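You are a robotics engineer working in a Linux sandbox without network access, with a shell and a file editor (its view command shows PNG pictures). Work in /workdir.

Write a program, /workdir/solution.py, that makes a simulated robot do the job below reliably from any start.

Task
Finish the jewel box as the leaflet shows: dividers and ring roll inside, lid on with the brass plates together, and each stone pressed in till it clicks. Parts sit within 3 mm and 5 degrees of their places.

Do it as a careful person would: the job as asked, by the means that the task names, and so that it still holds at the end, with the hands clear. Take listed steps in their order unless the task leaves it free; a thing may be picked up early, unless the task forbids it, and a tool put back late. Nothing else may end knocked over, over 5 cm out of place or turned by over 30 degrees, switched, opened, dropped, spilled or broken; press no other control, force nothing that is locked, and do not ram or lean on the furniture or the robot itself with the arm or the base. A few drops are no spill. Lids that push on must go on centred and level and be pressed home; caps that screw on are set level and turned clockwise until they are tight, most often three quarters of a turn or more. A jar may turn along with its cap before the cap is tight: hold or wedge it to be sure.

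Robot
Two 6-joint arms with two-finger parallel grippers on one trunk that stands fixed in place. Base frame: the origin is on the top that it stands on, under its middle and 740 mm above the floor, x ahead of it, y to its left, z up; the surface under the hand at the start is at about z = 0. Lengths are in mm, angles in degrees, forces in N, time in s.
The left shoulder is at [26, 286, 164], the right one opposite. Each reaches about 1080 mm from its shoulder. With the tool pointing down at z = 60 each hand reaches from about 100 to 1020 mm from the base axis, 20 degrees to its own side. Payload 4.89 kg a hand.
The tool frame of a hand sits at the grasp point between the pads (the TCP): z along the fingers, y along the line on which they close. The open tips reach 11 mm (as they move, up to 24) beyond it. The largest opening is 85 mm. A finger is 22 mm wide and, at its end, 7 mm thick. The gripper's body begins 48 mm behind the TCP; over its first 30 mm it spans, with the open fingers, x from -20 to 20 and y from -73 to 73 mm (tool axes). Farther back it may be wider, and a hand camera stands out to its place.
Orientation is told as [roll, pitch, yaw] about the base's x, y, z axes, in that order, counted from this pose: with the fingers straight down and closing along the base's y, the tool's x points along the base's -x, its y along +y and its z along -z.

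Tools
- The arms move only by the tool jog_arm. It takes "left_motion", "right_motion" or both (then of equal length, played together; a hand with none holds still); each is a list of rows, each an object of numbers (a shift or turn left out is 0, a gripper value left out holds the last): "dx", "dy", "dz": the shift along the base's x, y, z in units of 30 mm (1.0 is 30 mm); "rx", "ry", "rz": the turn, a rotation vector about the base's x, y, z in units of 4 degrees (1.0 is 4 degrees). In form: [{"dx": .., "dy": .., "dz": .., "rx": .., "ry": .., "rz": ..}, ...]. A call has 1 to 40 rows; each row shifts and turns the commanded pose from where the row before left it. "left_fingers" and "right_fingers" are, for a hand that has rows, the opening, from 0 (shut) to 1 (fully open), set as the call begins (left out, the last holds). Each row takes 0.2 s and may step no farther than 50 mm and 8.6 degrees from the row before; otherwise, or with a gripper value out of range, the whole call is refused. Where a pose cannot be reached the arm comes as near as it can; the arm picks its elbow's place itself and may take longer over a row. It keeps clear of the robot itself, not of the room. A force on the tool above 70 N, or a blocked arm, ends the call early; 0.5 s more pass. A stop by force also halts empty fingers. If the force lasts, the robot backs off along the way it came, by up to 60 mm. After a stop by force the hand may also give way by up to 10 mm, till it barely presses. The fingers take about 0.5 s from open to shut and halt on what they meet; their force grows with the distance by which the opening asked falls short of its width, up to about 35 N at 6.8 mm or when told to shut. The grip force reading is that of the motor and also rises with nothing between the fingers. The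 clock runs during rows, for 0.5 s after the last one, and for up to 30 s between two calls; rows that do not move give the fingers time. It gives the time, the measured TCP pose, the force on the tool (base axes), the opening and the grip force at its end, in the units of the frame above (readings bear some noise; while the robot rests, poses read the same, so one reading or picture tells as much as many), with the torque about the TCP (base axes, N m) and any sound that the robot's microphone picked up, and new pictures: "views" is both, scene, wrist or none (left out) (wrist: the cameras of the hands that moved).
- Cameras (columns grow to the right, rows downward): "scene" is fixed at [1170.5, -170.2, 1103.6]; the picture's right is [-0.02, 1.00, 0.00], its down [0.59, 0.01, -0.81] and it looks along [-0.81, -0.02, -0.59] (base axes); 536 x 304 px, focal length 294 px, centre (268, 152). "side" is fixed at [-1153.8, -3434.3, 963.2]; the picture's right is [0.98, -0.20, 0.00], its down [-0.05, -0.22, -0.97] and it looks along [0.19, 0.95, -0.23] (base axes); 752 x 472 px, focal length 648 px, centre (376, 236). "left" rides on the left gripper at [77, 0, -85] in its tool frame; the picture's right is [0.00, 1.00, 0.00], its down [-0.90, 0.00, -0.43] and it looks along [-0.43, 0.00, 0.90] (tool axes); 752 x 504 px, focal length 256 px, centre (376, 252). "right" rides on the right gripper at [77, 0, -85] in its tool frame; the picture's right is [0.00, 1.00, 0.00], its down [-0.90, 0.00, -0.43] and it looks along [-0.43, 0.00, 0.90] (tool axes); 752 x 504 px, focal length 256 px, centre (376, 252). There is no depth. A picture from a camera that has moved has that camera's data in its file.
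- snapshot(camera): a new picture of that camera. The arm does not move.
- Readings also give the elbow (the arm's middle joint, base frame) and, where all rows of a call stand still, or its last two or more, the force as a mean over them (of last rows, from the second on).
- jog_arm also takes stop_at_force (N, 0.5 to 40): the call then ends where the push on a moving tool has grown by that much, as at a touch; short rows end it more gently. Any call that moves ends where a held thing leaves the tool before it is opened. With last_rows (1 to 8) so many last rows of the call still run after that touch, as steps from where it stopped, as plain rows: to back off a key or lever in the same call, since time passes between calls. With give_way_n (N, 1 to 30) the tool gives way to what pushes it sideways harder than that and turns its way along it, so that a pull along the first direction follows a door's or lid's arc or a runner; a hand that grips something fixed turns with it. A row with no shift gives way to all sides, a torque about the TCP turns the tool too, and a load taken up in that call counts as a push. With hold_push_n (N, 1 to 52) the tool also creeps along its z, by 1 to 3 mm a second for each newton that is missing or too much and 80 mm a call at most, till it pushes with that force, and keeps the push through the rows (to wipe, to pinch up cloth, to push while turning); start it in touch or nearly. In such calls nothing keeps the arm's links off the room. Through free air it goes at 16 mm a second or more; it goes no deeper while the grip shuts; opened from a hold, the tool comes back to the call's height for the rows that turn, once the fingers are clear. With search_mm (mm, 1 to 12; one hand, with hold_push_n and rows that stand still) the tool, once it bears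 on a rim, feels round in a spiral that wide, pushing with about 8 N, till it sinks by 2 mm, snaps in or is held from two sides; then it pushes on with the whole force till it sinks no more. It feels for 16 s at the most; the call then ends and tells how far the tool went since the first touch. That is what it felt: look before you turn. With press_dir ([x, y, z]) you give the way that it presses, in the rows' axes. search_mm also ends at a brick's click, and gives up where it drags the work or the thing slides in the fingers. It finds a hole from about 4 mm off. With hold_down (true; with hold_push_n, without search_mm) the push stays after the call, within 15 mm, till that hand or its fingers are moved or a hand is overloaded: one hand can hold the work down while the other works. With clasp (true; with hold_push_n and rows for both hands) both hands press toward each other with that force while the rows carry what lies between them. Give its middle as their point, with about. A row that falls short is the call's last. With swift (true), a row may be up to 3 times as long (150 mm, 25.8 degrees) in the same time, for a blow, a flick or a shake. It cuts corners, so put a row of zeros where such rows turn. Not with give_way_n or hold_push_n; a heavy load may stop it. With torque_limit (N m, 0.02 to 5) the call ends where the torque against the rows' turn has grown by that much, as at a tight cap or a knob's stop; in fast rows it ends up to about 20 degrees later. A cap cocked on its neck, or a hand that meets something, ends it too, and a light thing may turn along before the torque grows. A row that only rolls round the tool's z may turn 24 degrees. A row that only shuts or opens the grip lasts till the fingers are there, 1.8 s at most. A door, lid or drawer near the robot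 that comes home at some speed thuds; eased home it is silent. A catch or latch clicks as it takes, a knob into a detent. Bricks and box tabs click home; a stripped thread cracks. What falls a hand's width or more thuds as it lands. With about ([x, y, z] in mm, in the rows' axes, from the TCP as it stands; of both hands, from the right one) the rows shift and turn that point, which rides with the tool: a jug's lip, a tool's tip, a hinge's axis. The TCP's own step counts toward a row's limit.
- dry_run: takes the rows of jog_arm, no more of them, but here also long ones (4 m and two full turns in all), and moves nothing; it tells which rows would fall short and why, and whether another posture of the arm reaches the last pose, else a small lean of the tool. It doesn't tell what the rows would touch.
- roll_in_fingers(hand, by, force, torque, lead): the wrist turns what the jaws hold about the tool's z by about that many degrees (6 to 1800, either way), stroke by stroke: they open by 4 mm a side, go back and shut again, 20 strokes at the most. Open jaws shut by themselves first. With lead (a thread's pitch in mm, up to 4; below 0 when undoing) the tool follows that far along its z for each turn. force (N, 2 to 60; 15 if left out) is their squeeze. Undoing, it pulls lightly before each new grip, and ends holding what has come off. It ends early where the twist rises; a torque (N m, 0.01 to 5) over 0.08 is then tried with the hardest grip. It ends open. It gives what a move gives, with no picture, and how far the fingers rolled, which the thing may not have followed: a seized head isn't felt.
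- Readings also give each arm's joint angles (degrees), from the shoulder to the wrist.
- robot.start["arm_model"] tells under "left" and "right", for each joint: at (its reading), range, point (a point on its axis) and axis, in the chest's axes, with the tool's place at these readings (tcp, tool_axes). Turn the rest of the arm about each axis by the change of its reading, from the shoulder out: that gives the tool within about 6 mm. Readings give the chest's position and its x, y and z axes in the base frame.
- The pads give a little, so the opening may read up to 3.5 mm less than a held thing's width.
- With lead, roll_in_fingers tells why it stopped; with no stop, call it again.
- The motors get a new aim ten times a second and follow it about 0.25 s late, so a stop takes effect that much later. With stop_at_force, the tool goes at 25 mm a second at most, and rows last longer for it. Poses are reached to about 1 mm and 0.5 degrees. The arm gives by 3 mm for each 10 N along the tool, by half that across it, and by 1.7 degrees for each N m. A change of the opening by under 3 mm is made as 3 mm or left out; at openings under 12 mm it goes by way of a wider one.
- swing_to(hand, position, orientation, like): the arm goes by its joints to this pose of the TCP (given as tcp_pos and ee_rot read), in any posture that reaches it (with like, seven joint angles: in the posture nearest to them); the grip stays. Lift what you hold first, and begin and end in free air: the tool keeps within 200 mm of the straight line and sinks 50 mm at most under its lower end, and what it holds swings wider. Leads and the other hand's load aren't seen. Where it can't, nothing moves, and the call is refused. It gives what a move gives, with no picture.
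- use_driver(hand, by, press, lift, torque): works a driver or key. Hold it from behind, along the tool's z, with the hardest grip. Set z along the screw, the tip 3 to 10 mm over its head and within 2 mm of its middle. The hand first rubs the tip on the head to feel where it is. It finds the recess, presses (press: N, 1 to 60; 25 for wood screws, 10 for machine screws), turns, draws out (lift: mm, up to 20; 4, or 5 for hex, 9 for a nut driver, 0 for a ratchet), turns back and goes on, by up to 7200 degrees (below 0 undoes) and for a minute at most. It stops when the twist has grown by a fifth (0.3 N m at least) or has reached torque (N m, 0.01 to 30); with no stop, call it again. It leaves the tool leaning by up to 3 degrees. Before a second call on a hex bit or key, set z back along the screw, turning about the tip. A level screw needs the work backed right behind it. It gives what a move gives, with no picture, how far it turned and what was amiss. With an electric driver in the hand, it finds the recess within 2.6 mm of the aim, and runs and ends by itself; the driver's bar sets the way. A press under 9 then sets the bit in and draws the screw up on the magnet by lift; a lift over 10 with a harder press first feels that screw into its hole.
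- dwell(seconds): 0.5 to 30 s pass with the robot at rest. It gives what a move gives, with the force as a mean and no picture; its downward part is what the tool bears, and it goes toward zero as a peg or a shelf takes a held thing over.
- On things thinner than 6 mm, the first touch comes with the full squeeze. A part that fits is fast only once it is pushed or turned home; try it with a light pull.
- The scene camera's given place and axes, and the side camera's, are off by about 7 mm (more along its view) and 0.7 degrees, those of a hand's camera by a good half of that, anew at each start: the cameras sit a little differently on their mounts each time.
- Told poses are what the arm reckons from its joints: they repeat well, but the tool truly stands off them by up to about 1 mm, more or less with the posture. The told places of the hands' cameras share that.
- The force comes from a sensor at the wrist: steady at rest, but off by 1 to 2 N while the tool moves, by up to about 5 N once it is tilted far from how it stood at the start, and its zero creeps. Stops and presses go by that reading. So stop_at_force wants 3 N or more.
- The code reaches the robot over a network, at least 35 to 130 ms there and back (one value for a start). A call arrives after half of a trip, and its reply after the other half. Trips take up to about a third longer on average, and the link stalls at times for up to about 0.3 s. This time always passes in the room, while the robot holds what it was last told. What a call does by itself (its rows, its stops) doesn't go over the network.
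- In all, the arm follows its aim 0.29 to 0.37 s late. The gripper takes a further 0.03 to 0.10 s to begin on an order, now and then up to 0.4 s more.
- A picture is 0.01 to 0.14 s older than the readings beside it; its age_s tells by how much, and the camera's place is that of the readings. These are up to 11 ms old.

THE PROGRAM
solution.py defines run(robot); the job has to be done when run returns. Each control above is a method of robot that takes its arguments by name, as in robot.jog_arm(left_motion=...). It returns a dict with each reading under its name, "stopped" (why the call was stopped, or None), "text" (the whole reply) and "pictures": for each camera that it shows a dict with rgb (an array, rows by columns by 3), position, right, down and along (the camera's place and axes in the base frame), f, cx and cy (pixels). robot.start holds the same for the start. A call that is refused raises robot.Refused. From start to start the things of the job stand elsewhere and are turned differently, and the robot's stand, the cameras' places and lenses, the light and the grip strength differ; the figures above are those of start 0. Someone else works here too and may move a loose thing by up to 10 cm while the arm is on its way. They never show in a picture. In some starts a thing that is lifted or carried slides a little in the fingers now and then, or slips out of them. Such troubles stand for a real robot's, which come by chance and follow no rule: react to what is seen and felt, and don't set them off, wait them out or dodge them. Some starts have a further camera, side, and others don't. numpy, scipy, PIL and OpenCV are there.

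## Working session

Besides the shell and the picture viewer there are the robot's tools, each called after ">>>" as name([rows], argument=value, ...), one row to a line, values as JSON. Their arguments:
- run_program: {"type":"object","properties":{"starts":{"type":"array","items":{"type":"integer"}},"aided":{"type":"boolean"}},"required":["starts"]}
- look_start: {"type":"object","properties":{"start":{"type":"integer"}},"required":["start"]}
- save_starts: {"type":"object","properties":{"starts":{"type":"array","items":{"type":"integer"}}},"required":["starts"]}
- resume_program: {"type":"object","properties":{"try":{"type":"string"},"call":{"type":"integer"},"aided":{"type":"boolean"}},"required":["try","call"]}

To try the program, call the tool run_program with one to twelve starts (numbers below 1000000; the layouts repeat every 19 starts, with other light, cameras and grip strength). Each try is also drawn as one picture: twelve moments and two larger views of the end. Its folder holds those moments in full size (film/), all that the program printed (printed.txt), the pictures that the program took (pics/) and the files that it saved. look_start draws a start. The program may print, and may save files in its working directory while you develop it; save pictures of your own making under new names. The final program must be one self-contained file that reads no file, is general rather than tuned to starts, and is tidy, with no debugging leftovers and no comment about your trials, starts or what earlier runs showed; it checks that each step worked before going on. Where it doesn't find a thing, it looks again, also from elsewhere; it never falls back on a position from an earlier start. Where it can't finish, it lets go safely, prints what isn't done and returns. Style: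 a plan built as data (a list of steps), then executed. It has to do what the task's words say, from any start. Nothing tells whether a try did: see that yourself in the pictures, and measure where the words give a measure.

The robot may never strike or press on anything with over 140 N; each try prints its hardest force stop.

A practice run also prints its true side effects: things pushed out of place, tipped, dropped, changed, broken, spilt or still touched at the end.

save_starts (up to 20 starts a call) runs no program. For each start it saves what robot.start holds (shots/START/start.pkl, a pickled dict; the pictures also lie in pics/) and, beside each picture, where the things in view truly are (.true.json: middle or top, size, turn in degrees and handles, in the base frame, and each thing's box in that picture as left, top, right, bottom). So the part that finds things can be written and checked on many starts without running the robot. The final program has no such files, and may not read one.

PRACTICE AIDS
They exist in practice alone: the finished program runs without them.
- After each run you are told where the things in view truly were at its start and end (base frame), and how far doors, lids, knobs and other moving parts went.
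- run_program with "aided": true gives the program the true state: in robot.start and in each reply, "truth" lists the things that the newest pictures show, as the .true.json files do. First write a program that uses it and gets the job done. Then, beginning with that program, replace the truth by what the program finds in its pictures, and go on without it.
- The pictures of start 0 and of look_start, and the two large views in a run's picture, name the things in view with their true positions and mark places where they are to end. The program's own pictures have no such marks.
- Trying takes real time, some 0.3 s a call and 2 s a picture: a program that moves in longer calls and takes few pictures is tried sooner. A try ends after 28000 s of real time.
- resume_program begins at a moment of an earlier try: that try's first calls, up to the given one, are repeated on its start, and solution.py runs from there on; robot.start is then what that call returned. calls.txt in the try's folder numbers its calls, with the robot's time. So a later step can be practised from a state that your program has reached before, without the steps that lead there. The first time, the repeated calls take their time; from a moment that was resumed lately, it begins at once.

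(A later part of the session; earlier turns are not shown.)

```bash
cd /workdir; cat src/h_eyes.py src/i_job.py
```

```text
# ---------------------------------------------------------------- moving about and looking

MAST = Shape([tower(ellipse(48, 48), [(1, 0), (1, 55)], "black"), block((-150, 45), 20, (0, 900), "black")])
ARM_FOOT = Shape([tower(ellipse(76, 76), [(1, 0), (1, 100)], "black"),
                  tower(ellipse(62, 62), [(1, 0), (1, 235)], "black")])
SURVEY = [(440, 250, 0), (440, -200, 0), (280, -230, 12), (270, 90, 12)]   # TCP x, y and pitch
SLOTS = 26


class Station:
    """The two arms, of which one works at a time, and what their cameras have seen."""

    def __init__(self, robot):
        self.arms = [Arm(robot, "left"), Arm(robot, "right")]
        self.fixtures = [(MAST, shift())] + [(ARM_FOOT, shift(*arm.base)) for arm in self.arms]
        kinds = ["box", "leaflet", "lid", "tray", "bead", "board", "rack", "long divider",
                 "short divider", "ring roll"] + [kind for kind, cups in CUPS.items() for _ in cups]
        self.scene = Scene([Thing(kind) for kind in kinds])

    def thing(self, kind):
        return next(thing for thing in self.scene.things if thing.kind == kind)

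    def terrain(self, *left_out):
        return Terrain(self.scene.bodies(self.arm.load, *left_out) + self.fixtures)

    def way_to(self, goal, fingers=None, terrain=None):
        arm = self.arm
        load = apply(arm.hold, outline_points(arm.load.shape)) if arm.load else None
        path = arm.route(goal, terrain or self.terrain(), opening=fingers, load=load)
        return path if path is not None and arm.reaches(path) else None

    def travel(self, *goals):
        """Goes to the first of these tool poses to which there is a way, and gives that pose."""
        terrain = self.terrain()
        for goal in goals:
            path = self.way_to(goal, terrain=terrain)
            if path is not None:
                self.arm.follow(path)
                return goal
        raise OutOfReach("there is no clear way for the hand")

    def park(self, arm):
        if not arm.parked:
            arm.swing(140 * arm.sign)
            arm.parked = True

    def use(self, arm):
        """Parks the other arm behind the robot and brings this one out."""
        self.park(next(other for other in self.arms if other is not arm))
        self.arm = arm
        if arm.parked:
            arm.swing(-25 * arm.sign)
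            arm.parked = False

    def look(self):
        """Takes a picture and follows up anything that is no longer where it was."""
        view = self.arm.look()
        for thing in self.scene.things if self.arm.calibrated else ():
            if thing.pose is not None and thing.base is None and thing is not self.arm.load:
                self.scene.follow(thing, view)
        return view

    def look_at(self, thing, slant, earlier=(), facing=None):
        """A close view of a thing, or of its last place: at a slant from the vertical, from a new side."""
        arm, lost = self.arm, thing.pose is None
        target, radius = (thing.last_seen * [1, 1, 0], 330) if lost else (thing.centre, thing.shape.radius)
        terrain, others = self.terrain(), self.scene.bodies(thing, thing.base) + self.fixtures
        pitch, fingers = min(0, 25.4 + (12 if radius < 25 else -6) - slant), None if arm.load else 85
        yaws = np.arange(0, 360, 15)
        sights = np.array([(turn(z=yaw) @ turn(y=-slant))[:3, 2] for yaw in yaws])
        faults = 400.0 * (cast(others, target + [0, 0, 4], sights)[0] < 250)
        for view in earlier:
            faults += 900 * np.maximum(sights @ unit(view.eye - target) - 0.7, 0)
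        if facing is not None:
            faults += 900 * (1 - abs(np.cos(np.radians(yaws - facing))))
        distances = np.array([170, 215, 280]) + radius / 3
        tools = np.array([shift(*target + distance * sight) @ turn(z=yaw) @ turn(y=pitch) @ DOWN @
                          shift(*-MOUNT[:3, 3])
                          for yaw, sight in zip(yaws, sights) for distance in distances])
        spins = arm.posture(np.array([arm.pose, *tools])).spin
        costs = (strain(arm, shift(z=-18) @ tools, 85, terrain) + np.add.outer(faults, distances).ravel() +
                 abs(spins[1:] - spins[0]) / 3 + norm((tools - arm.pose)[:, :3, 3], axis=1) / 5)
        for k in np.argsort(costs)[:12]:
            path = self.way_to(tools[k], fingers, terrain) if costs[k] < np.inf else None
            if path is not None:
                arm.follow(path, fingers=fingers)
                return self.look()
        raise OutOfReach(f"the {thing.name} cannot be looked at")

    def look_for(self, thing):
        """Searches round the place where a thing has gone missing."""
        views, thing.missing = [], False
        while thing.pose is None and len(views) < 3:
            views.append(self.look_at(thing, 20 * bool(views), views))
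            self.scene.find(thing, views, thing.last_seen, 130 + 60 * len(views))

    def survey(self, second_look=False):
        """Looks over the whole table and finds whatever is not known."""
        arm, views = self.arm, []
        self.use(arm)
        arm.go(placed(arm.pose, [*arm.pose[:2, 3], HIGH]), fingers=85)
        for x, y, pitch in SURVEY:
            tool = shift(x, y * arm.sign, HIGH) @ turn(z=-20 * arm.sign) @ turn(y=pitch) @ DOWN
            if second_look:
                tool = shift(30, -60 * arm.sign, -20) @ tool @ turn(z=-50 * arm.sign)
            path = self.way_to(tool)
            if path is not None:
                arm.follow(path)
                views.append(self.look())
        self.search(views)
        if not arm.calibrated and self.thing("box").pose is not None:
            self.calibrate(views)
            for thing in self.scene.things:
                if thing.base is None and thing.kind != "box":
                    thing.own_pose = None
            self.search(views)

    def search(self, views):
        box = self.thing("box")
        for thing in self.scene.things:
            if thing.pose is not None or thing.base is not None:
                continue
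            if thing.kind == "leaflet" and box.pose is not None:
                self.scene.find(thing, views, box.centre, 520)
            elif not (thing.kind.endswith("divider") and self.find_in_rack(thing, views)):
                if self.scene.find(thing, views) and thing.kind in ("box", "lid", "rack", "board"):
                    if thing.level is None or thing.last_pose is None:
                        self.scene.settle(thing, views)

    def find_in_rack(self, divider, views):
        """Tries the divider in either slot of the rack; tells whether it stands there."""
        rack, shape = self.thing("rack"), divider.shape
        if rack.pose is None:
            return False
        others = self.scene.bodies(divider)
        taken = [thing.own_pose[1, 3] for thing in self.scene.things
                 if thing.base is rack and thing is not divider]
        poses = [rack.pose @ shift(x, y, 4) for x in range(-12, 13, 3) for y in (SLOTS, -SLOTS)
                 if all(y * other < 0 for other in taken)]
        pose = max(poses, key=lambda pose: edge_support(shape, pose, views, others)[0])
        ways = [fit([(shape, pose @ turn(z=spin))], views, others, (5, 0.5, 0.5, 1, 0.3, 0.5),
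                    (3, 2, 1.5), rack.pose)[0] for spin in (0, 180)[:3 - len(shape.spins)]]
        supports = [edge_support(shape, pose, views, others) for pose in ways]
        best = np.argmax([support for support, _ in supports])
        if supports[best][0] < -0.12 * supports[best][1]:
            return False
        divider.base = rack
        divider.pose = ways[best]
        return True

    def calibrate(self, views=()):
        """Learns how the camera sits on the hand by looking at the box from several sides."""
        box, close = self.thing("box"), []
        for slant, side in ((32, 90), (8, 0), (32, 90), (25, 0)):
            close.append(self.look_at(box, slant, close, yaw_of(box.pose) + side))
        views, things = close + list(views), [box] if box.base is None else [box.base, box]
        for reaches in ((22, 15, 10, 7, 5), (9, 6, 4, 2.5, 1.5)):
            if box.pose is None:
                raise Trouble("the box is not where it was")
            poses = fit([thing.body for thing in things], views, self.scene.bodies(*things), LEVEL,
                        reaches, calibrate=True)
            things[0].pose = poses[0]
        if box.base is None and not self.scene.riders(box):
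            self.scene.settle(box, views)
        self.arm.calibrated = True

    def refit(self, thing, views, play=NEARLY_LEVEL):
        """Fits a known thing closely; gives the share of its edges that are there."""
        others = self.scene.bodies(thing)
        pose = fit([thing.body], views, others, play, (5, 3, 1.5))[0]
        support, total = edge_support(thing.shape, pose, views, others)
        thing.pose = pose
        return support / max(total, 1) + 0.35

    def track(self, thing, view):
        """Fits a thing in a close view, also if it has been moved a little; tells whether it is there."""
        if thing.pose is not None and self.refit(thing, [view]) < 0.45:
            self.scene.refind(thing, view)
            if thing.pose is not None:
                thing.pose = fit([thing.body], [view], self.scene.bodies(thing), LEVEL, (12, 8, 5))[0]
                if self.refit(thing, [view]) < 0.4:
                    self.scene.doubt(thing)
        return thing.pose is not None

    def inspect(self, part):
        """Looks at a part closely, from as many sides as it takes to tell how it lies."""
        rack, views = self.thing("rack"), []
        for slant in (0, 48, 48, 48):
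            facing = yaw_of(part.pose) + 90 if part.kind.endswith("divider") else None
            views.append(self.look_at(part, slant, views, facing if len(views) < 2 else None))
            if part.pose is None:
                raise Trouble(f"the {part.name} is not where it was")
            if part.base is rack:
                self.refit(rack, views)
                if not self.find_in_rack(part, views):
                    part.lose()
                    raise Trouble(f"the {part.name} is not in the rack")
                if len(views) > (part.kind == "long divider"):
                    break
            else:
                quality, lead = self.scene.settle(part, views)
                if quality < 0.2:
                    self.scene.doubt(part)
                    raise Trouble(f"the {part.name} is not where it was")
                if lead > 60 and len(views) > (part.kind != "lid"):
                    break
        return views


# ---------------------------------------------------------------- the job

Step = namedtuple("Step", "kind base seat entry")    # entry: height over the seat at which it goes in
PLAN = [
    Step("short divider", "box", shift(CROSSING, 0, FLOOR) @ turn(z=90), RIM - FLOOR),
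    Step("long divider", "box", shift(0, 0, FLOOR), RIM - FLOOR),
    Step("ring roll", "box", shift(26.5, 25, FLOOR), RIM - FLOOR),
    Step("lid", "box", shift(0, 0, LID_FOOT), RIM - LID_FOOT),
    *[Step(kind, "lid", shift(x, y, LID_TOP), 4.5) for kind, cups in CUPS.items() for x, y in cups],
]
ATTEMPTS = 12


class Job(Station):
    """Carries out the steps of the plan."""

    def __init__(self, robot):
        super().__init__(robot)
        self.setbacks = (Trouble, robot.Refused)
        self.seated = []

    def seat_of(self, step):
        base = self.thing(step.base)
        if base.pose is None:
            raise Trouble(f"the {base.name} is not where it was")
        return base.pose @ step.seat

    def part_for(self, step):
        """The loose part of the step's kind that is nearest to its seat; looks for it if need be."""
        for second_look in (False, True, None):
            parts = [thing for thing in self.scene.things if thing.kind == step.kind and
                     thing not in self.seated and thing.pose is not None]
            if parts and self.thing(step.base).pose is not None:
                return min(parts, key=lambda part: norm(part.centre - self.seat_of(step)[:3, 3]))
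            if second_look is not None:
                self.survey(second_look)
        raise Trouble(f"the {step.kind} or the {step.base} is not to be seen")

    def moves(self, arm, part, step):
        terrain = self.terrain(part)
        return moves_for(arm, part, self.seat_of(step), free_spots(part, self.arms, terrain), terrain)

    def choose_arm(self, part, step, shunned):
        def cost(arm):
            move = next(self.moves(arm, part, step), None)
            return (move.cost if move else 1500) + 70 * (arm is not self.arm) + 500 * shunned.count(arm)

        self.use(min(self.arms, key=cost))
        if not self.arm.calibrated:
            self.calibrate()

    def choose_move(self, part, step):
        """The best move that the robot says it can make, and the way to its start."""
        arm, terrain = self.arm, self.terrain()
        for move in self.moves(arm, part, step):
            grasp, put = part.pose @ move.grip.tool, move.goal @ move.grip.tool
            way = arm.route(self.above(part, move), terrain, opening=move.opening)
            if way is None:
                continue
            carry = arm.route(shift(z=50) @ put, terrain, shift(z=25) @ grasp, move.grip.width)
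            if carry is not None and arm.reaches(np.array([*way[::4], way[-1], grasp,
                                                           *carry[::4], carry[-1], put])):
                return move, way
        raise OutOfReach(f"the {part.name} is out of reach")

    @staticmethod
    def above(part, move):
        return part.pose @ move.grip.tool @ shift(z=-(22 + part.shape.size[2]))

    def pick(self, part, move, way, views):
        arm = self.arm
        arm.follow(way, fingers=move.opening)
        before = part.pose
        view = self.look()
        if (part.pose is None or mismatch(part.shape, part.pose, before)[0] > 3 or
                self.refit(part, [view] + views[:1], (3, 3, 1, 0.2, 0.2, 3)) < 0.2):
            raise Trouble(f"the {part.name} has moved")
        grasp, above = part.pose @ move.grip.tool, self.above(part, move)
        arm.aim(above, (1, 1, 3))
        if arm.feel(grasp, 8, 5):
            arm.go(above)
            raise Trouble(f"the fingers met something at the {part.name}")
        arm.aim(grasp, (1, 1, 0.7))
        off = (inv(arm.pose) @ grasp)[:3, 3]
        arm.set_fingers(0)
        if abs(arm.opening - move.grip.width) > 3:
            arm.set_fingers(move.opening)
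            arm.go(above)
            raise Trouble(f"the fingers missed the {part.name}")
        part.ride_on(None)
        arm.load, arm.hold = part, shift(off[0], 0, off[2]) @ inv(move.grip.tool)
        arm.go(shift(z=18) @ arm.pose, 12)

    def check_hold(self, view):
        """Sees how the part sits in the fingers, and takes note if it has slid."""
        arm, part = self.arm, self.arm.load
        shape, others, held = part.shape, self.scene.bodies(part), view.tool @ arm.hold
        evidence, swivels = Evidence(shape, [view], others), part.kind == "lid"

        def trial(start, play, reaches):
            pose = fit([(shape, start)], [view], others, play, reaches, view.tool)[0]
            support, length = edge_support(shape, pose, [view], others)
            colour, area = evidence.agreement(pose)
            return support / max(length, 1) + 0.5 * colour / max(area, 1), pose

        merit, pose = trial(held, (0.2, 0.2, 0.1, 0.05, 0.1, 0.1), (2, 1.5))
        slides = [shift(x) @ turn(y=lean) for x in (0, 4, -4) for lean in (0, 9, -9)]
        slides += [turn(z=angle) for angle in (6, -6, 12, -12)] * swivels
        best, slid = max((trial(view.tool @ slide @ arm.hold, (2, 0.3, 1.5, 0.3, 4, 4 if swivels else 0.3),
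                                (6, 4, 2.5, 1.5)) for slide in slides), key=lambda trial: trial[0])
        self.debug = (round(merit, 2), round(best, 2), inv(view.tool) @ slid, arm.hold)
        arm.hold = inv(view.tool) @ (slid if best > merit + 0.15 else pose)
        part.pose = arm.pose @ arm.hold

    def set_down(self):
        """Sets the held part down on a bare spot, as nearly upright as the grip allows."""
        arm, part, terrain = self.arm, self.arm.load, self.terrain()
        spin, tools = arm.posture(arm.pose[None]).spin, []
        for _, variants in ways_to_lie(part.shape, free_spots(part, self.arms, terrain)):
            options = [option for goals in variants
                       for option in put_options(arm, goals @ inv(arm.hold), arm.opening, spin, terrain)]
            tools += [tool for _, tool in sorted(options, key=lambda option: option[0])[:12]]
        goal = shift(z=-20) @ self.travel(*(shift(z=20) @ tool for tool in tools)) @ arm.hold
        self.check_hold(self.look())
        arm.aim(shift(z=8) @ goal @ inv(arm.hold), (3, 3, 3))
        arm.feel(shift(z=-6) @ goal @ inv(arm.hold), 4, 1.5)
        arm.release(arm.opening + 10)
        arm.draw_back(45)

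    def line_up(self, step, tool_at):
        """Brings the held part just over its seat, as seen from there."""
        arm, base = self.arm, self.thing(step.base)
        height = max(step.entry + 14, 32)
        for _ in range(4):
            tool = tool_at(height)
            spots = [tool]
            if step.kind == "lid":     # the lid would hide the box
                back = 135 - apply(inv(tool) @ base.pose, base.shape.points)[:, 0].max()
                spots = [tool @ shift(-back, aside) for aside in (0, 110, -110)] + spots
            self.travel(*spots)
            view = self.look()
            self.check_hold(view)
            if not self.track(base, view):
                self.look_for(base)
            elif norm((tool_at(height) - tool)[:3, 3]) < 8:
                if step.kind == "lid":
                    self.travel(tool_at(height))
                return arm.aim(tool_at(step.entry + 3))
        raise Trouble(f"the {base.name} is not seen clearly")

    def lower(self, step, tool_at):
        """Lowers the held part into its seat and presses it; tells whether it went in."""
        arm = self.arm

        def sunk():
            return (arm.pose - tool_at(0))[2, 3] < (6 if step.kind.endswith("divider") else 3)

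        if step.kind == "ring roll":
            return not arm.feel(release_pose(step.kind, tool_at(0), arm.opening, self.terrain()), 5, 2)
        arm.feel(tool_at(-6), 6, 2)
        if not sunk():
            arm.search()
        if sunk() and not step.kind.endswith("divider"):
            arm.press(18)
        return arm.clicked or sunk()

    def seat(self, step, part, move):
        arm = self.arm
        spin = inv(self.seat_of(step)) @ move.goal
        spin = turn(z=min(part.shape.spins, key=lambda angle: abs(wrapped(angle - yaw_of(spin)))))

        def tool_at(height):
            return shift(z=height) @ self.seat_of(step) @ spin @ inv(arm.hold)

        for _ in range(3):
            self.line_up(step, tool_at)
            if self.lower(step, tool_at):
                arm.release(arm.opening + 9)
                part.pose = self.seat_of(step) @ spin
                arm.go(shift(z=step.entry + 30) @ arm.pose, 25)
                return
        raise Trouble(f"the {part.name} does not go in")

    def lid_sits(self, lid):
        """Looks whether the lid lies level and fully down; from then on the box goes with it."""
        box, views = self.thing("box"), []
        lid.pose = box.pose @ shift(z=LID_FOOT)
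        for slant in (12, 45):
            views.append(self.look_at(lid, slant, views))
        if lid.pose is None:
            return False
        lid.pose = fit([lid.body], views, self.scene.bodies(lid, box), LEVEL, (18, 12, 8, 5))[0]
        if self.refit(lid, views, FREE) < 0.4 or tilt_of(lid.pose) > 1.6 or abs(lid.pose[2, 3] - LID_FOOT) > 2:
            return False
        lid.pose, lid.level = shift(*lid.pose[:2, 3], LID_FOOT) @ turn(z=yaw_of(lid.pose)), LID_FOOT
        box.base, box.own_pose, box.missing = lid, shift(z=-LID_FOOT), False
        return True

    def sits(self, step, part):
        """Looks whether the part sits where it belongs."""
        base = self.thing(step.base)
        if step.kind == "lid":
            return self.lid_sits(part)
        part.pose = placed(part.pose, [*part.pose[:2, 3], self.seat_of(step)[2, 3]])
        part.ride_on(base)
        view = self.look_at(part, 12)
        if not self.track(base, view):
            raise Trouble(f"the {base.name} is not where it was")
        if self.refit(part, [view], (5, 5, 1, 1, 1, 5)) > 0.3:
            distance, angle = mismatch(part.shape, part.pose, self.seat_of(step))
            if distance < 2.6 and angle < (8 if step.kind in CUPS else 4.5):
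                return True
        part.ride_on(None)
        return False

    def click_in(self, stone):
        """Presses on a stone in its cup with the shut fingers."""
        arm = self.arm
        top = shift(*stone.centre) @ shift(z=stone.shape.size[2] / 2 + tip_reach(0) + 6)
        tools = np.array([top @ turn(z=yaw) @ DOWN for yaw in range(0, 360, 30)])
        spins = arm.posture(np.array([arm.pose, *tools])).spin
        costs = strain(arm, tools, 0, self.terrain()) + abs(spins[1:] - spins[0]) / 20
        arm.set_fingers(0)
        arm.aim(self.travel(*tools[np.argsort(costs)]))
        arm.press(22, 32, 40)
        arm.draw_back(30)

    def is_home(self, step, part):
        """Makes sure of a part that is at its seat: by sight, and a stone by its click."""
        if not self.arm.clicked:
            if not self.sits(step, part):
                return False
            if step.kind not in CUPS:
                return True
            self.click_in(part)
        if self.arm.clicked:
            part.base, part.own_pose = self.thing(step.base), step.seat
        return self.arm.clicked

    def attempt(self, step, shunned):
        """Brings the step's part to its seat, or a stage nearer; gives the part once it is home."""
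        for thing in self.scene.things:
            if thing.missing and thing.pose is None:
                self.look_for(thing)
        if self.arm.load:
            self.set_down()
        part = self.part_for(step)
        if not self.arm.clicked:
            self.choose_arm(part, step, shunned)
            views = self.inspect(part)
            seat = placed(self.seat_of(step), [*self.seat_of(step)[:2, 3], part.pose[2, 3]])
            if np.less(mismatch(part.shape, part.pose, seat), (3, 10)).all() and self.is_home(step, part):
                return part
            move, way = self.choose_move(part, step)
            self.pick(part, move, way, views)
            if not move.final:
                return self.set_down()
            self.seat(step, part, move)
        return part if self.is_home(step, part) else None

    def perform(self, step):
        """Tries a step till it has worked; tells whether it has."""
        shunned = []
        for arm in self.arms:
            arm.clicked = False
        for _ in range(ATTEMPTS):
            try:
                part = self.attempt(step, shunned)
            except self.setbacks as trouble:
                print(f"{step.kind}: {trouble}")
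                if isinstance(trouble, OutOfReach):
                    shunned.append(self.arm)
            else:
                if part:
                    self.seated.append(part)
                    return True
        return False

    def withdraw(self):
        """Sets down whatever is still held and takes the hand away from the work."""
        arm = self.arm
        try:
            if arm.load:
                self.set_down()
        except self.setbacks:
            if arm.load:
                arm.feel(shift(z=-arm.pose[2, 3]) @ arm.pose, 5)
                arm.release(arm.opening + 10)
        try:
            arm.swing(20 * arm.sign)
        except self.setbacks as trouble:
            print("Withdrawing:", trouble)


def run(robot):
    job, not_done = Job(robot), []
    for step in PLAN:
        blocked = any(earlier.base == "box" for earlier in not_done)
        if blocked or not job.perform(step):
            not_done.append(step)
    job.withdraw()
    print("Not done: " + ", ".join(step.kind for step in not_done) if not_done else "The box is finished.")
```

```bash
cd /workdir; cat src/e_scene.py src/z_debug.py
```

```text
# ---------------------------------------------------------------- what lies where

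class Thing:
    """A thing on the table.  Its pose is None while unknown; one that rides on a base moves with it."""

    def __init__(self, kind):
        self.kind, self.name, self.shape = kind, kind + " stone" * (kind in CUPS), SHAPES[kind]
        self.base = self.own_pose = self.last_pose = None
        self.level = None if kind in HOLDS else 0     # what it stands on, unless that may be anything
        self.missing = False                          # lost, and not yet looked for

    @property
    def pose(self):
        if self.base is None:
            return self.own_pose
        return None if self.base.pose is None else self.base.pose @ self.own_pose

    @pose.setter
    def pose(self, pose):
        self.own_pose = pose if self.base is None else inv(self.base.pose) @ pose

    @property
    def body(self):
        return self.shape, self.pose

    @property
    def centre(self):
        return apply(self.pose, self.shape.centre)

    @property
    def root(self):
        return self if self.base is None else self.base.root

    def ground(self, others):
        return Terrain(others) if self.level is None else Terrain([], self.level)

    def ride_on(self, base):
        pose, self.base = self.pose, base
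        self.pose = pose

    @property
    def last_seen(self):
        return apply(self.last_pose, self.shape.centre)

    def lose(self):
        if self.pose is not None:
            self.last_pose, self.missing = self.pose, True
        self.base = self.own_pose = None


class Terrain:
    """The height of whatever stands on each spot of the table."""

    ORIGIN, SIZE = np.array([-200, -750]), (1500, 1100)

    def __init__(self, bodies, level=0):
        self.height = np.full(self.SIZE, level, np.float32)
        self.widened = {0: self.height}
        for shape, pose in bodies:
            for solid in shape.solids:
                self._add(apply(pose, solid.points), solid.planes[:, :3] @ pose[:3, :3].T)

    def _add(self, points, normals):
        corners = points[:, :2] - self.ORIGIN
        low = np.clip(np.floor(corners.min(0)), 0, self.SIZE[::-1]).astype(int)
        high = np.clip(np.ceil(corners.max(0)) + 1, 0, self.SIZE[::-1]).astype(int)
        patch = self.height[low[1]:high[1], low[0]:high[0]]
        if not patch.size:
            return
        top = np.zeros(patch.shape, np.float32)
        cv2.fillConvexPoly(top, cv2.convexHull(np.rint(corners - low).astype(np.int32)),
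                           float(points[:, 2].max()))
        x, y = (np.arange(a, b) + origin for a, b, origin in zip(low, high, self.ORIGIN))
        for normal in normals[normals[:, 2] > 0.1]:
            plane = (points @ normal).max() - normal[0] * x - normal[1] * y[:, None]
            top = np.minimum(top, plane / normal[2] + 0.5)
        np.maximum(patch, top, out=patch)

    def under(self, points, margin=0):
        """The greatest height within `margin` of each point; the least, if that is negative."""
        step = 1 + abs(margin) // 6
        if margin not in self.widened:
            coarse = cv2.dilate(self.height, np.ones((step, step)))[::step, ::step]
            disc = cv2.getStructuringElement(cv2.MORPH_ELLIPSE, (2 * (abs(margin) // step) + 1,) * 2)
            self.widened[margin] = (cv2.dilate if margin > 0 else cv2.erode)(coarse, disc)
        column, row = (((points[..., k] - self.ORIGIN[k]) / step + 0.5).astype(int) for k in (0, 1))
        heights = self.widened[margin]
        return heights.ravel()[np.ravel_multi_index((row, column), heights.shape, "clip")]

    def gap(self, points, margin=0):
        """How far the lowest of each set of points stays above what is under it."""
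        return (points[..., 2] - self.under(points, margin)).min(-1)


def resting(shape, rest, yaw, spot):
    """The pose of a shape that lies in this way with its middle over a spot of a level surface."""
    pose = turn(z=yaw) @ turn(*rest) @ shift(*-shape.centre)
    return shift(spot[0], spot[1], spot[2] - apply(pose, shape.points)[:, 2].min()) @ pose


def yaws_of(shape, rest, step):
    """The turns about the vertical that make a difference to a shape lying in this way."""
    return range(0, 360 // len(shape.spins) if rest in (UPRIGHT, UPSIDE_DOWN) else 360, step)


def mismatch(shape, pose, target):
    """The distance and the angle between two poses of a shape, its symmetry allowed for."""
    angle = min(norm(turn_of(pose @ turn(z=spin) @ inv(target))) for spin in shape.spins)
    if len(shape.spins) > 4:
        angle = tilt_of(inv(target) @ pose)
    return norm(apply(pose, shape.centre) - apply(target, shape.centre)), angle


class Scene:
    """All things, and the ways to find them in views."""

    def __init__(self, things):
        self.things = things
        self.mirages = []      # kinds and places at which a closer look showed nothing

    def riders(self, thing):
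        return [other for other in self.things if other.root is thing and other is not thing]

    def doubt(self, thing):
        """Gives up a thing's place, and distrusts that place from now on."""
        if thing.pose is not None:
            self.mirages.append((thing.kind, thing.centre))
        thing.lose()

    def bodies(self, *left_out):
        return [thing.body for thing in self.things
                if thing.pose is not None and thing not in left_out]

    def spots(self, thing, evidence, terrain, near, reach):
        """Places on top of the terrain where the views show the thing's colours."""
        shape = thing.shape
        low, high = WORKTOP if near is None else np.clip(near[:2] + [[-reach], [reach]], *WORKTOP)
        ground = np.dstack(np.meshgrid(np.arange(low[0], high[0], 3), np.arange(low[1], high[1], 3), [0]))
        width, spots = np.sort(shape.size)[1], []
        for margin in (0, 12):
            ground[..., 2] = terrain.under(ground, margin)
            likely = np.maximum(evidence.at(ground + [0, 0, shape.size.min() * 0.6]), 0)
            likely = cv2.GaussianBlur(likely, (0, 0), width / 12 + 0.5)
            for _ in range(int(6 + shape.radius / 10)):
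                row, column = np.unravel_index(likely.argmax(), likely.shape)
                spot = ground[row, column].copy()
                if likely[row, column] > 0.12 and all(norm(spot - other) > 5 for other in spots):
                    spots.append(spot)
                cv2.circle(likely, (int(column), int(row)), int(2 + width / 14), 0, -1)
        return spots

    def find(self, thing, views, near=None, reach=170):
        """Searches the views for a thing, roughly; tells whether it is there."""
        shape, others = thing.shape, self.bodies(thing)
        evidence, trials = Evidence(shape, views, others), []
        for spot in self.spots(thing, evidence, thing.ground(others), near, reach):
            doubted = any(kind == thing.kind and norm(place - spot) < 30 for kind, place in self.mirages)
            for rest in shape.rests:
                worth = (1 if rest == UPRIGHT else 0.9) * (0.3 if doubted else 1)
                poses = np.array([resting(shape, rest, yaw, spot) for yaw in yaws_of(shape, rest, 15)])
                score = worth * evidence.rate(poses)[0]
                trials += [(score[k], worth, poses[k]) for k in np.argsort(-score)[:2]]
        trials.sort(key=lambda trial: -trial[0])
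        best, stray = (0, None), 3 + shape.radius / 7
        for _, worth, pose in trials[:5]:
            pose, score = evidence.climb(pose, (stray, stray, 0, 0, 0, 10), 8)
            best = max(best, (worth * score, pose), key=lambda trial: trial[0])
        pose = best[1]
        if pose is None:
            return False
        score, seen, whole = (value[0] for value in evidence.rate(pose[None]))
        if seen < 0.4 * whole or score < 0.3 * seen:
            return False
        if thing.level is not None and thing.last_pose is not None:    # shoved, but not turned about
            if abs(wrapped(yaw_of(pose) - yaw_of(thing.last_pose))) > 90:
                pose = nudged(pose, [0, 0, 0, 0, 0, 180], shape.centre)
        thing.pose, thing.missing = pose, False
        return True

    def settle(self, thing, views):
        """Fits a roughly known thing in every way it may lie and keeps the best.

        Gives how well that fits (0 to 1) and its lead over any other way of lying.
        """
        shape, others = thing.shape, self.bodies(thing)
        evidence, terrain, trials = Evidence(shape, views, others), thing.ground(others), []
        middle = thing.centre
        for rest in shape.rests:
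            level = min(terrain.under(middle), middle[2])
            poses = np.array([resting(shape, rest, yaw, (*middle[:2], level))
                              for yaw in yaws_of(shape, rest, 10)])
            pose = poses[evidence.rate(poses)[0].argmax()]
            pose, _ = evidence.climb(pose, (3, 3, 0, 0, 0, 5), 4)
            starts = [pose]
            if len(shape.spins) == 1 or rest not in (UPRIGHT, UPSIDE_DOWN):
                starts.append(nudged(pose, [0, 0, 0, 0, 0, 180], shape.centre))
            for pose in starts:
                ways = [(LEVEL, pose)]
                if np.ptp(terrain.under(apply(pose, shape.skin[0]), 3)) > 2:
                    ways.append((FREE, evidence.climb(pose, (3, 3, 2 + shape.radius / 8, 12, 12, 5), 8)[0]))
                for play, pose in ways:
                    pose = fit([(shape, pose)], views, others, play)[0]
                    skin = apply(pose, shape.skin[0])
                    afloat = max(terrain.gap(skin, 2), -terrain.gap(skin, -3), 1) - 1
                    colour, area = evidence.agreement(pose)
                    merit = (colour + 3 * edge_support(shape, pose, views, others)[0] -
                             (0.02 * (play is FREE) + 0.06 * afloat) * area)
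                    trials.append((merit, colour, area, play, pose))
        trials.sort(key=lambda trial: -trial[0])
        merit, colour, area, play, pose = trials[0]
        thing.pose = fit([(shape, pose)], views, others, play, (2.5, 1.5, 1.5))[0]
        rivals = [trial[0] for trial in trials if mismatch(shape, trial[-1], pose)[1] > 40]
        return colour / max(area, 1), merit - max(rivals, default=-np.inf)

    def refind(self, thing, view):
        self.doubt(thing)
        self.find(thing, [view], thing.last_seen)

    def follow(self, thing, view):
        """Checks a thing against a new view, and searches for it if its place is bare."""
        if not view.inside(view.project(thing.centre), 10) or thing.kind == "leaflet":
            return
        evidence = Evidence(thing.shape, [view], self.bodies(thing, *self.riders(thing)), lenient=True)
        score, seen, whole = (value[0] for value in evidence.rate(thing.pose[None]))
        if seen > 0.6 * whole and score < 0:
            self.refind(thing, view)


# ======== dev harness (never in the final file)
import pickle as _pk, time as _tm, traceback as _tb, builtins as _bi
_KIND={'jewel box':'box','jewel box lid':'lid','divider rack':'rack','stone board':'board','oval stone':'oval','round stone':'round','square stone':'square','ring roll':'ring roll','short divider':'short divider','long divider':'long divider'}
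_PROFILE=False; _LOG=[None]; _REC=[]; _ST={'t':0,'n':0,'pic':0,'truth':[],'job':None}; _SNAP=[]
np.set_printoptions(suppress=True)
def _log(*a): _bi.print(f"[{_ST['n']} p{_ST['pic']} t{_ST['t']:.0f}]",*a,file=_LOG[0],flush=True)
def print(*a): _bi.print(*a); _log('PRINT',*a)
def _err(th,pose=None):
    pose=th.pose if pose is None else pose
    if pose is None: return 'None'
    c=apply(pose,th.shape.centre); ts=[t for t in _ST['truth'] if _KIND.get(t['name'])==th.kind]
    s=f"{c.round(1).tolist()} y{yaw_of(pose):.1f} T{tilt_of(pose):.1f}"
    if not ts: return s
    t=min(ts,key=lambda t:norm(c-t['centre'])); y=min((wrapped(yaw_of(pose)+sp-t['yaw']) for sp in th.shape.spins),key=abs)
    return s+f" ERR {(c-t['centre']).round(1).tolist()} y{y:.1f} trueT{t['tilt']}"
def _state(job): return dict(things=[(t.kind,None if t.own_pose is None else t.own_pose.copy(),None if t.base is None else job.scene.things.index(t.base)) for t in job.scene.things],lens={a.side:a.lens.copy() for a in job.arms},side=job.arm.side,load=job.scene.things.index(job.arm.load) if job.arm.load else None,hold=job.arm.hold,opening=job.arm.opening)
class _Proxy:
    def __init__(s,r): s._r=r; s.start=r.start; s.Refused=r.Refused
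    def __getattr__(s,name):
        def call(**kw):
            try: rep=getattr(s._r,name)(**kw)
            except s.Refused as e:
                _REC.append((name,kw,str(e))); _log('REFUSED',name,e); raise
            _ST['n']+=1; _ST['t']=rep.get('t',_ST['t']); rec=dict(rep)
            if rep.get('pictures'):
                _ST['pic']+=1; _ST['truth']=rep.get('truth',[]); rec['state']=_state(_ST['job']); rec['no']=_ST['pic']
                rec['pictures']={k:dict(p,rgb=cv2.imencode('.png',p['rgb'])[1]) for k,p in rep['pictures'].items()}
            _REC.append((name,kw,rec))
            if name=='jog_arm' and (rep['stopped'] or 'stop_at_force' in kw or 'hold_push_n' in kw or rep.get('heard')):
                h='left' if 'left_motion' in kw else 'right'
                _log('   jog',{k:v for k,v in kw.items() if 'motion' not in k},rep[h+'_tcp_pos'],'F',rep[h+'_wrist_force'],'w',rep[h+'_width'],(rep['stopped'] or '').replace('the force on the tool changed by as much as was asked; the commanded pose now li','TOUCH|').split('|')[0][:200],rep.get(f'the {h} tool went since the first touch',''),rep.get('heard',''))
            if name=='dry_run' and 'short' in rep['text']: _log('   dry',rep['text'][:170])
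            return rep
        return call
def _wrap(cls,name,fmt):
    if not hasattr(cls,name): return
    f=getattr(cls,name)
    def g(s,*a,**k):
        r=f(s,*a,**k); m=fmt(s,r,*a)
        if m: _log(name,m)
        return r
    setattr(cls,name,g)
_wrap(Scene,'find',lambda s,r,t,v,*a:f"{t.kind} v{len(v)} {r} {_err(t)}" if len(v)<3 or not r else None)
_wrap(Scene,'settle',lambda s,r,t,v,*a:f"{t.kind} v{len(v)} {np.round(r,2)} {_err(t)}")
_wrap(Station,'refit',lambda s,r,t,v,*a:f"{t.kind} {np.round(r,2)} {_err(t)}")
_wrap(Station,'find_in_rack',lambda s,r,t,v:f"{t.kind} v{len(v)} {r} {_err(t)}")
_wrap(Station,'calibrate',lambda s,r,*a:f"{s.arm.side} {s.arm.lens.round(2)} {_err(s.thing('box'))}")
_wrap(Job,'choose_move',lambda s,r,p,*a:f"{p.kind} {s.arm.side} cost {r[0].cost:.0f} final {r[0].final} open {r[0].opening} tooltilt {180-tilt_of(p.pose@r[0].grip.tool):.0f}")
_wrap(Job,'sits',lambda s,r,st,p:f"{p.kind} {r} {np.round(mismatch(p.shape,p.pose,s.seat_of(st)),1) if p.pose is not None and s.thing(st.base).pose is not None else None}")
_wrap(Job,'perform',lambda s,r,st:f"{st.kind} {r} ==========")
_wrap(Job,'set_down',lambda s,r:f"tooltilt {180-tilt_of(s.arm.pose):.0f}")
_wrap(Job,'click_in',lambda s,r,p:f"{s.arm.clicked}")
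_DROP={}
_lu=Job.line_up
def _drop(s,step,tool_at):
    if _DROP.get(step.kind):
        h,tw=_DROP[step.kind].pop(0); p=s.arm.load; sp=free_spots(p,s.arms,s.terrain())[0]
        t=s.travel(*[shift(sp[0],sp[1],h)@turn(z=y)@turn(*tw)@DOWN for y in (0,60,-60,120,-120,180)]); _log('SABOTAGE',p.kind)
        s.arm.release(s.arm.opening+30); p.lose(); raise Trouble('dropped on purpose')
    return _lu(s,step,tool_at)
Job.line_up=_drop
def _hold(s,r,v,*a):
    p=s.arm.load; c=p.shape.centre; m,b,slid,old=s.debug
    return f"{p.kind} {m} {b} {'SLID' if b>m+.15 else ''} d {(apply(slid,c)-apply(old,c)).round(1)} {turn_of(slid@inv(old)).round(1)} w{s.arm.opening} held: {_err(p,v.tool@s.arm.hold)}"
_wrap(Job,'check_hold',_hold)
_init=Job.__init__
def _i(s,*a): _ST['job']=s; _init(s,*a)
Job.__init__=_i
_run=run
def run(robot):
    _LOG[0]=open('log.txt','w'); t0=_tm.process_time(); t1=_tm.time()
    import cProfile,pstats; pr=cProfile.Profile(_tm.process_time)
    try: pr.runcall(_run,_Proxy(robot)) if _PROFILE else _run(_Proxy(robot))
    except BaseException:
        _log(_tb.format_exc()); _bi.print(_tb.format_exc()[-500:])
    if _PROFILE: pstats.Stats(pr,stream=open('prof.txt','w')).sort_stats('cumtime').print_stats(60)
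    _log('END cpu',round(_tm.process_time()-t0),'wall',round(_tm.time()-t1))
    _pk.dump(({k:v for k,v in robot.start.items() if k!='pictures'},_REC),open('rec.pkl','wb'))
```

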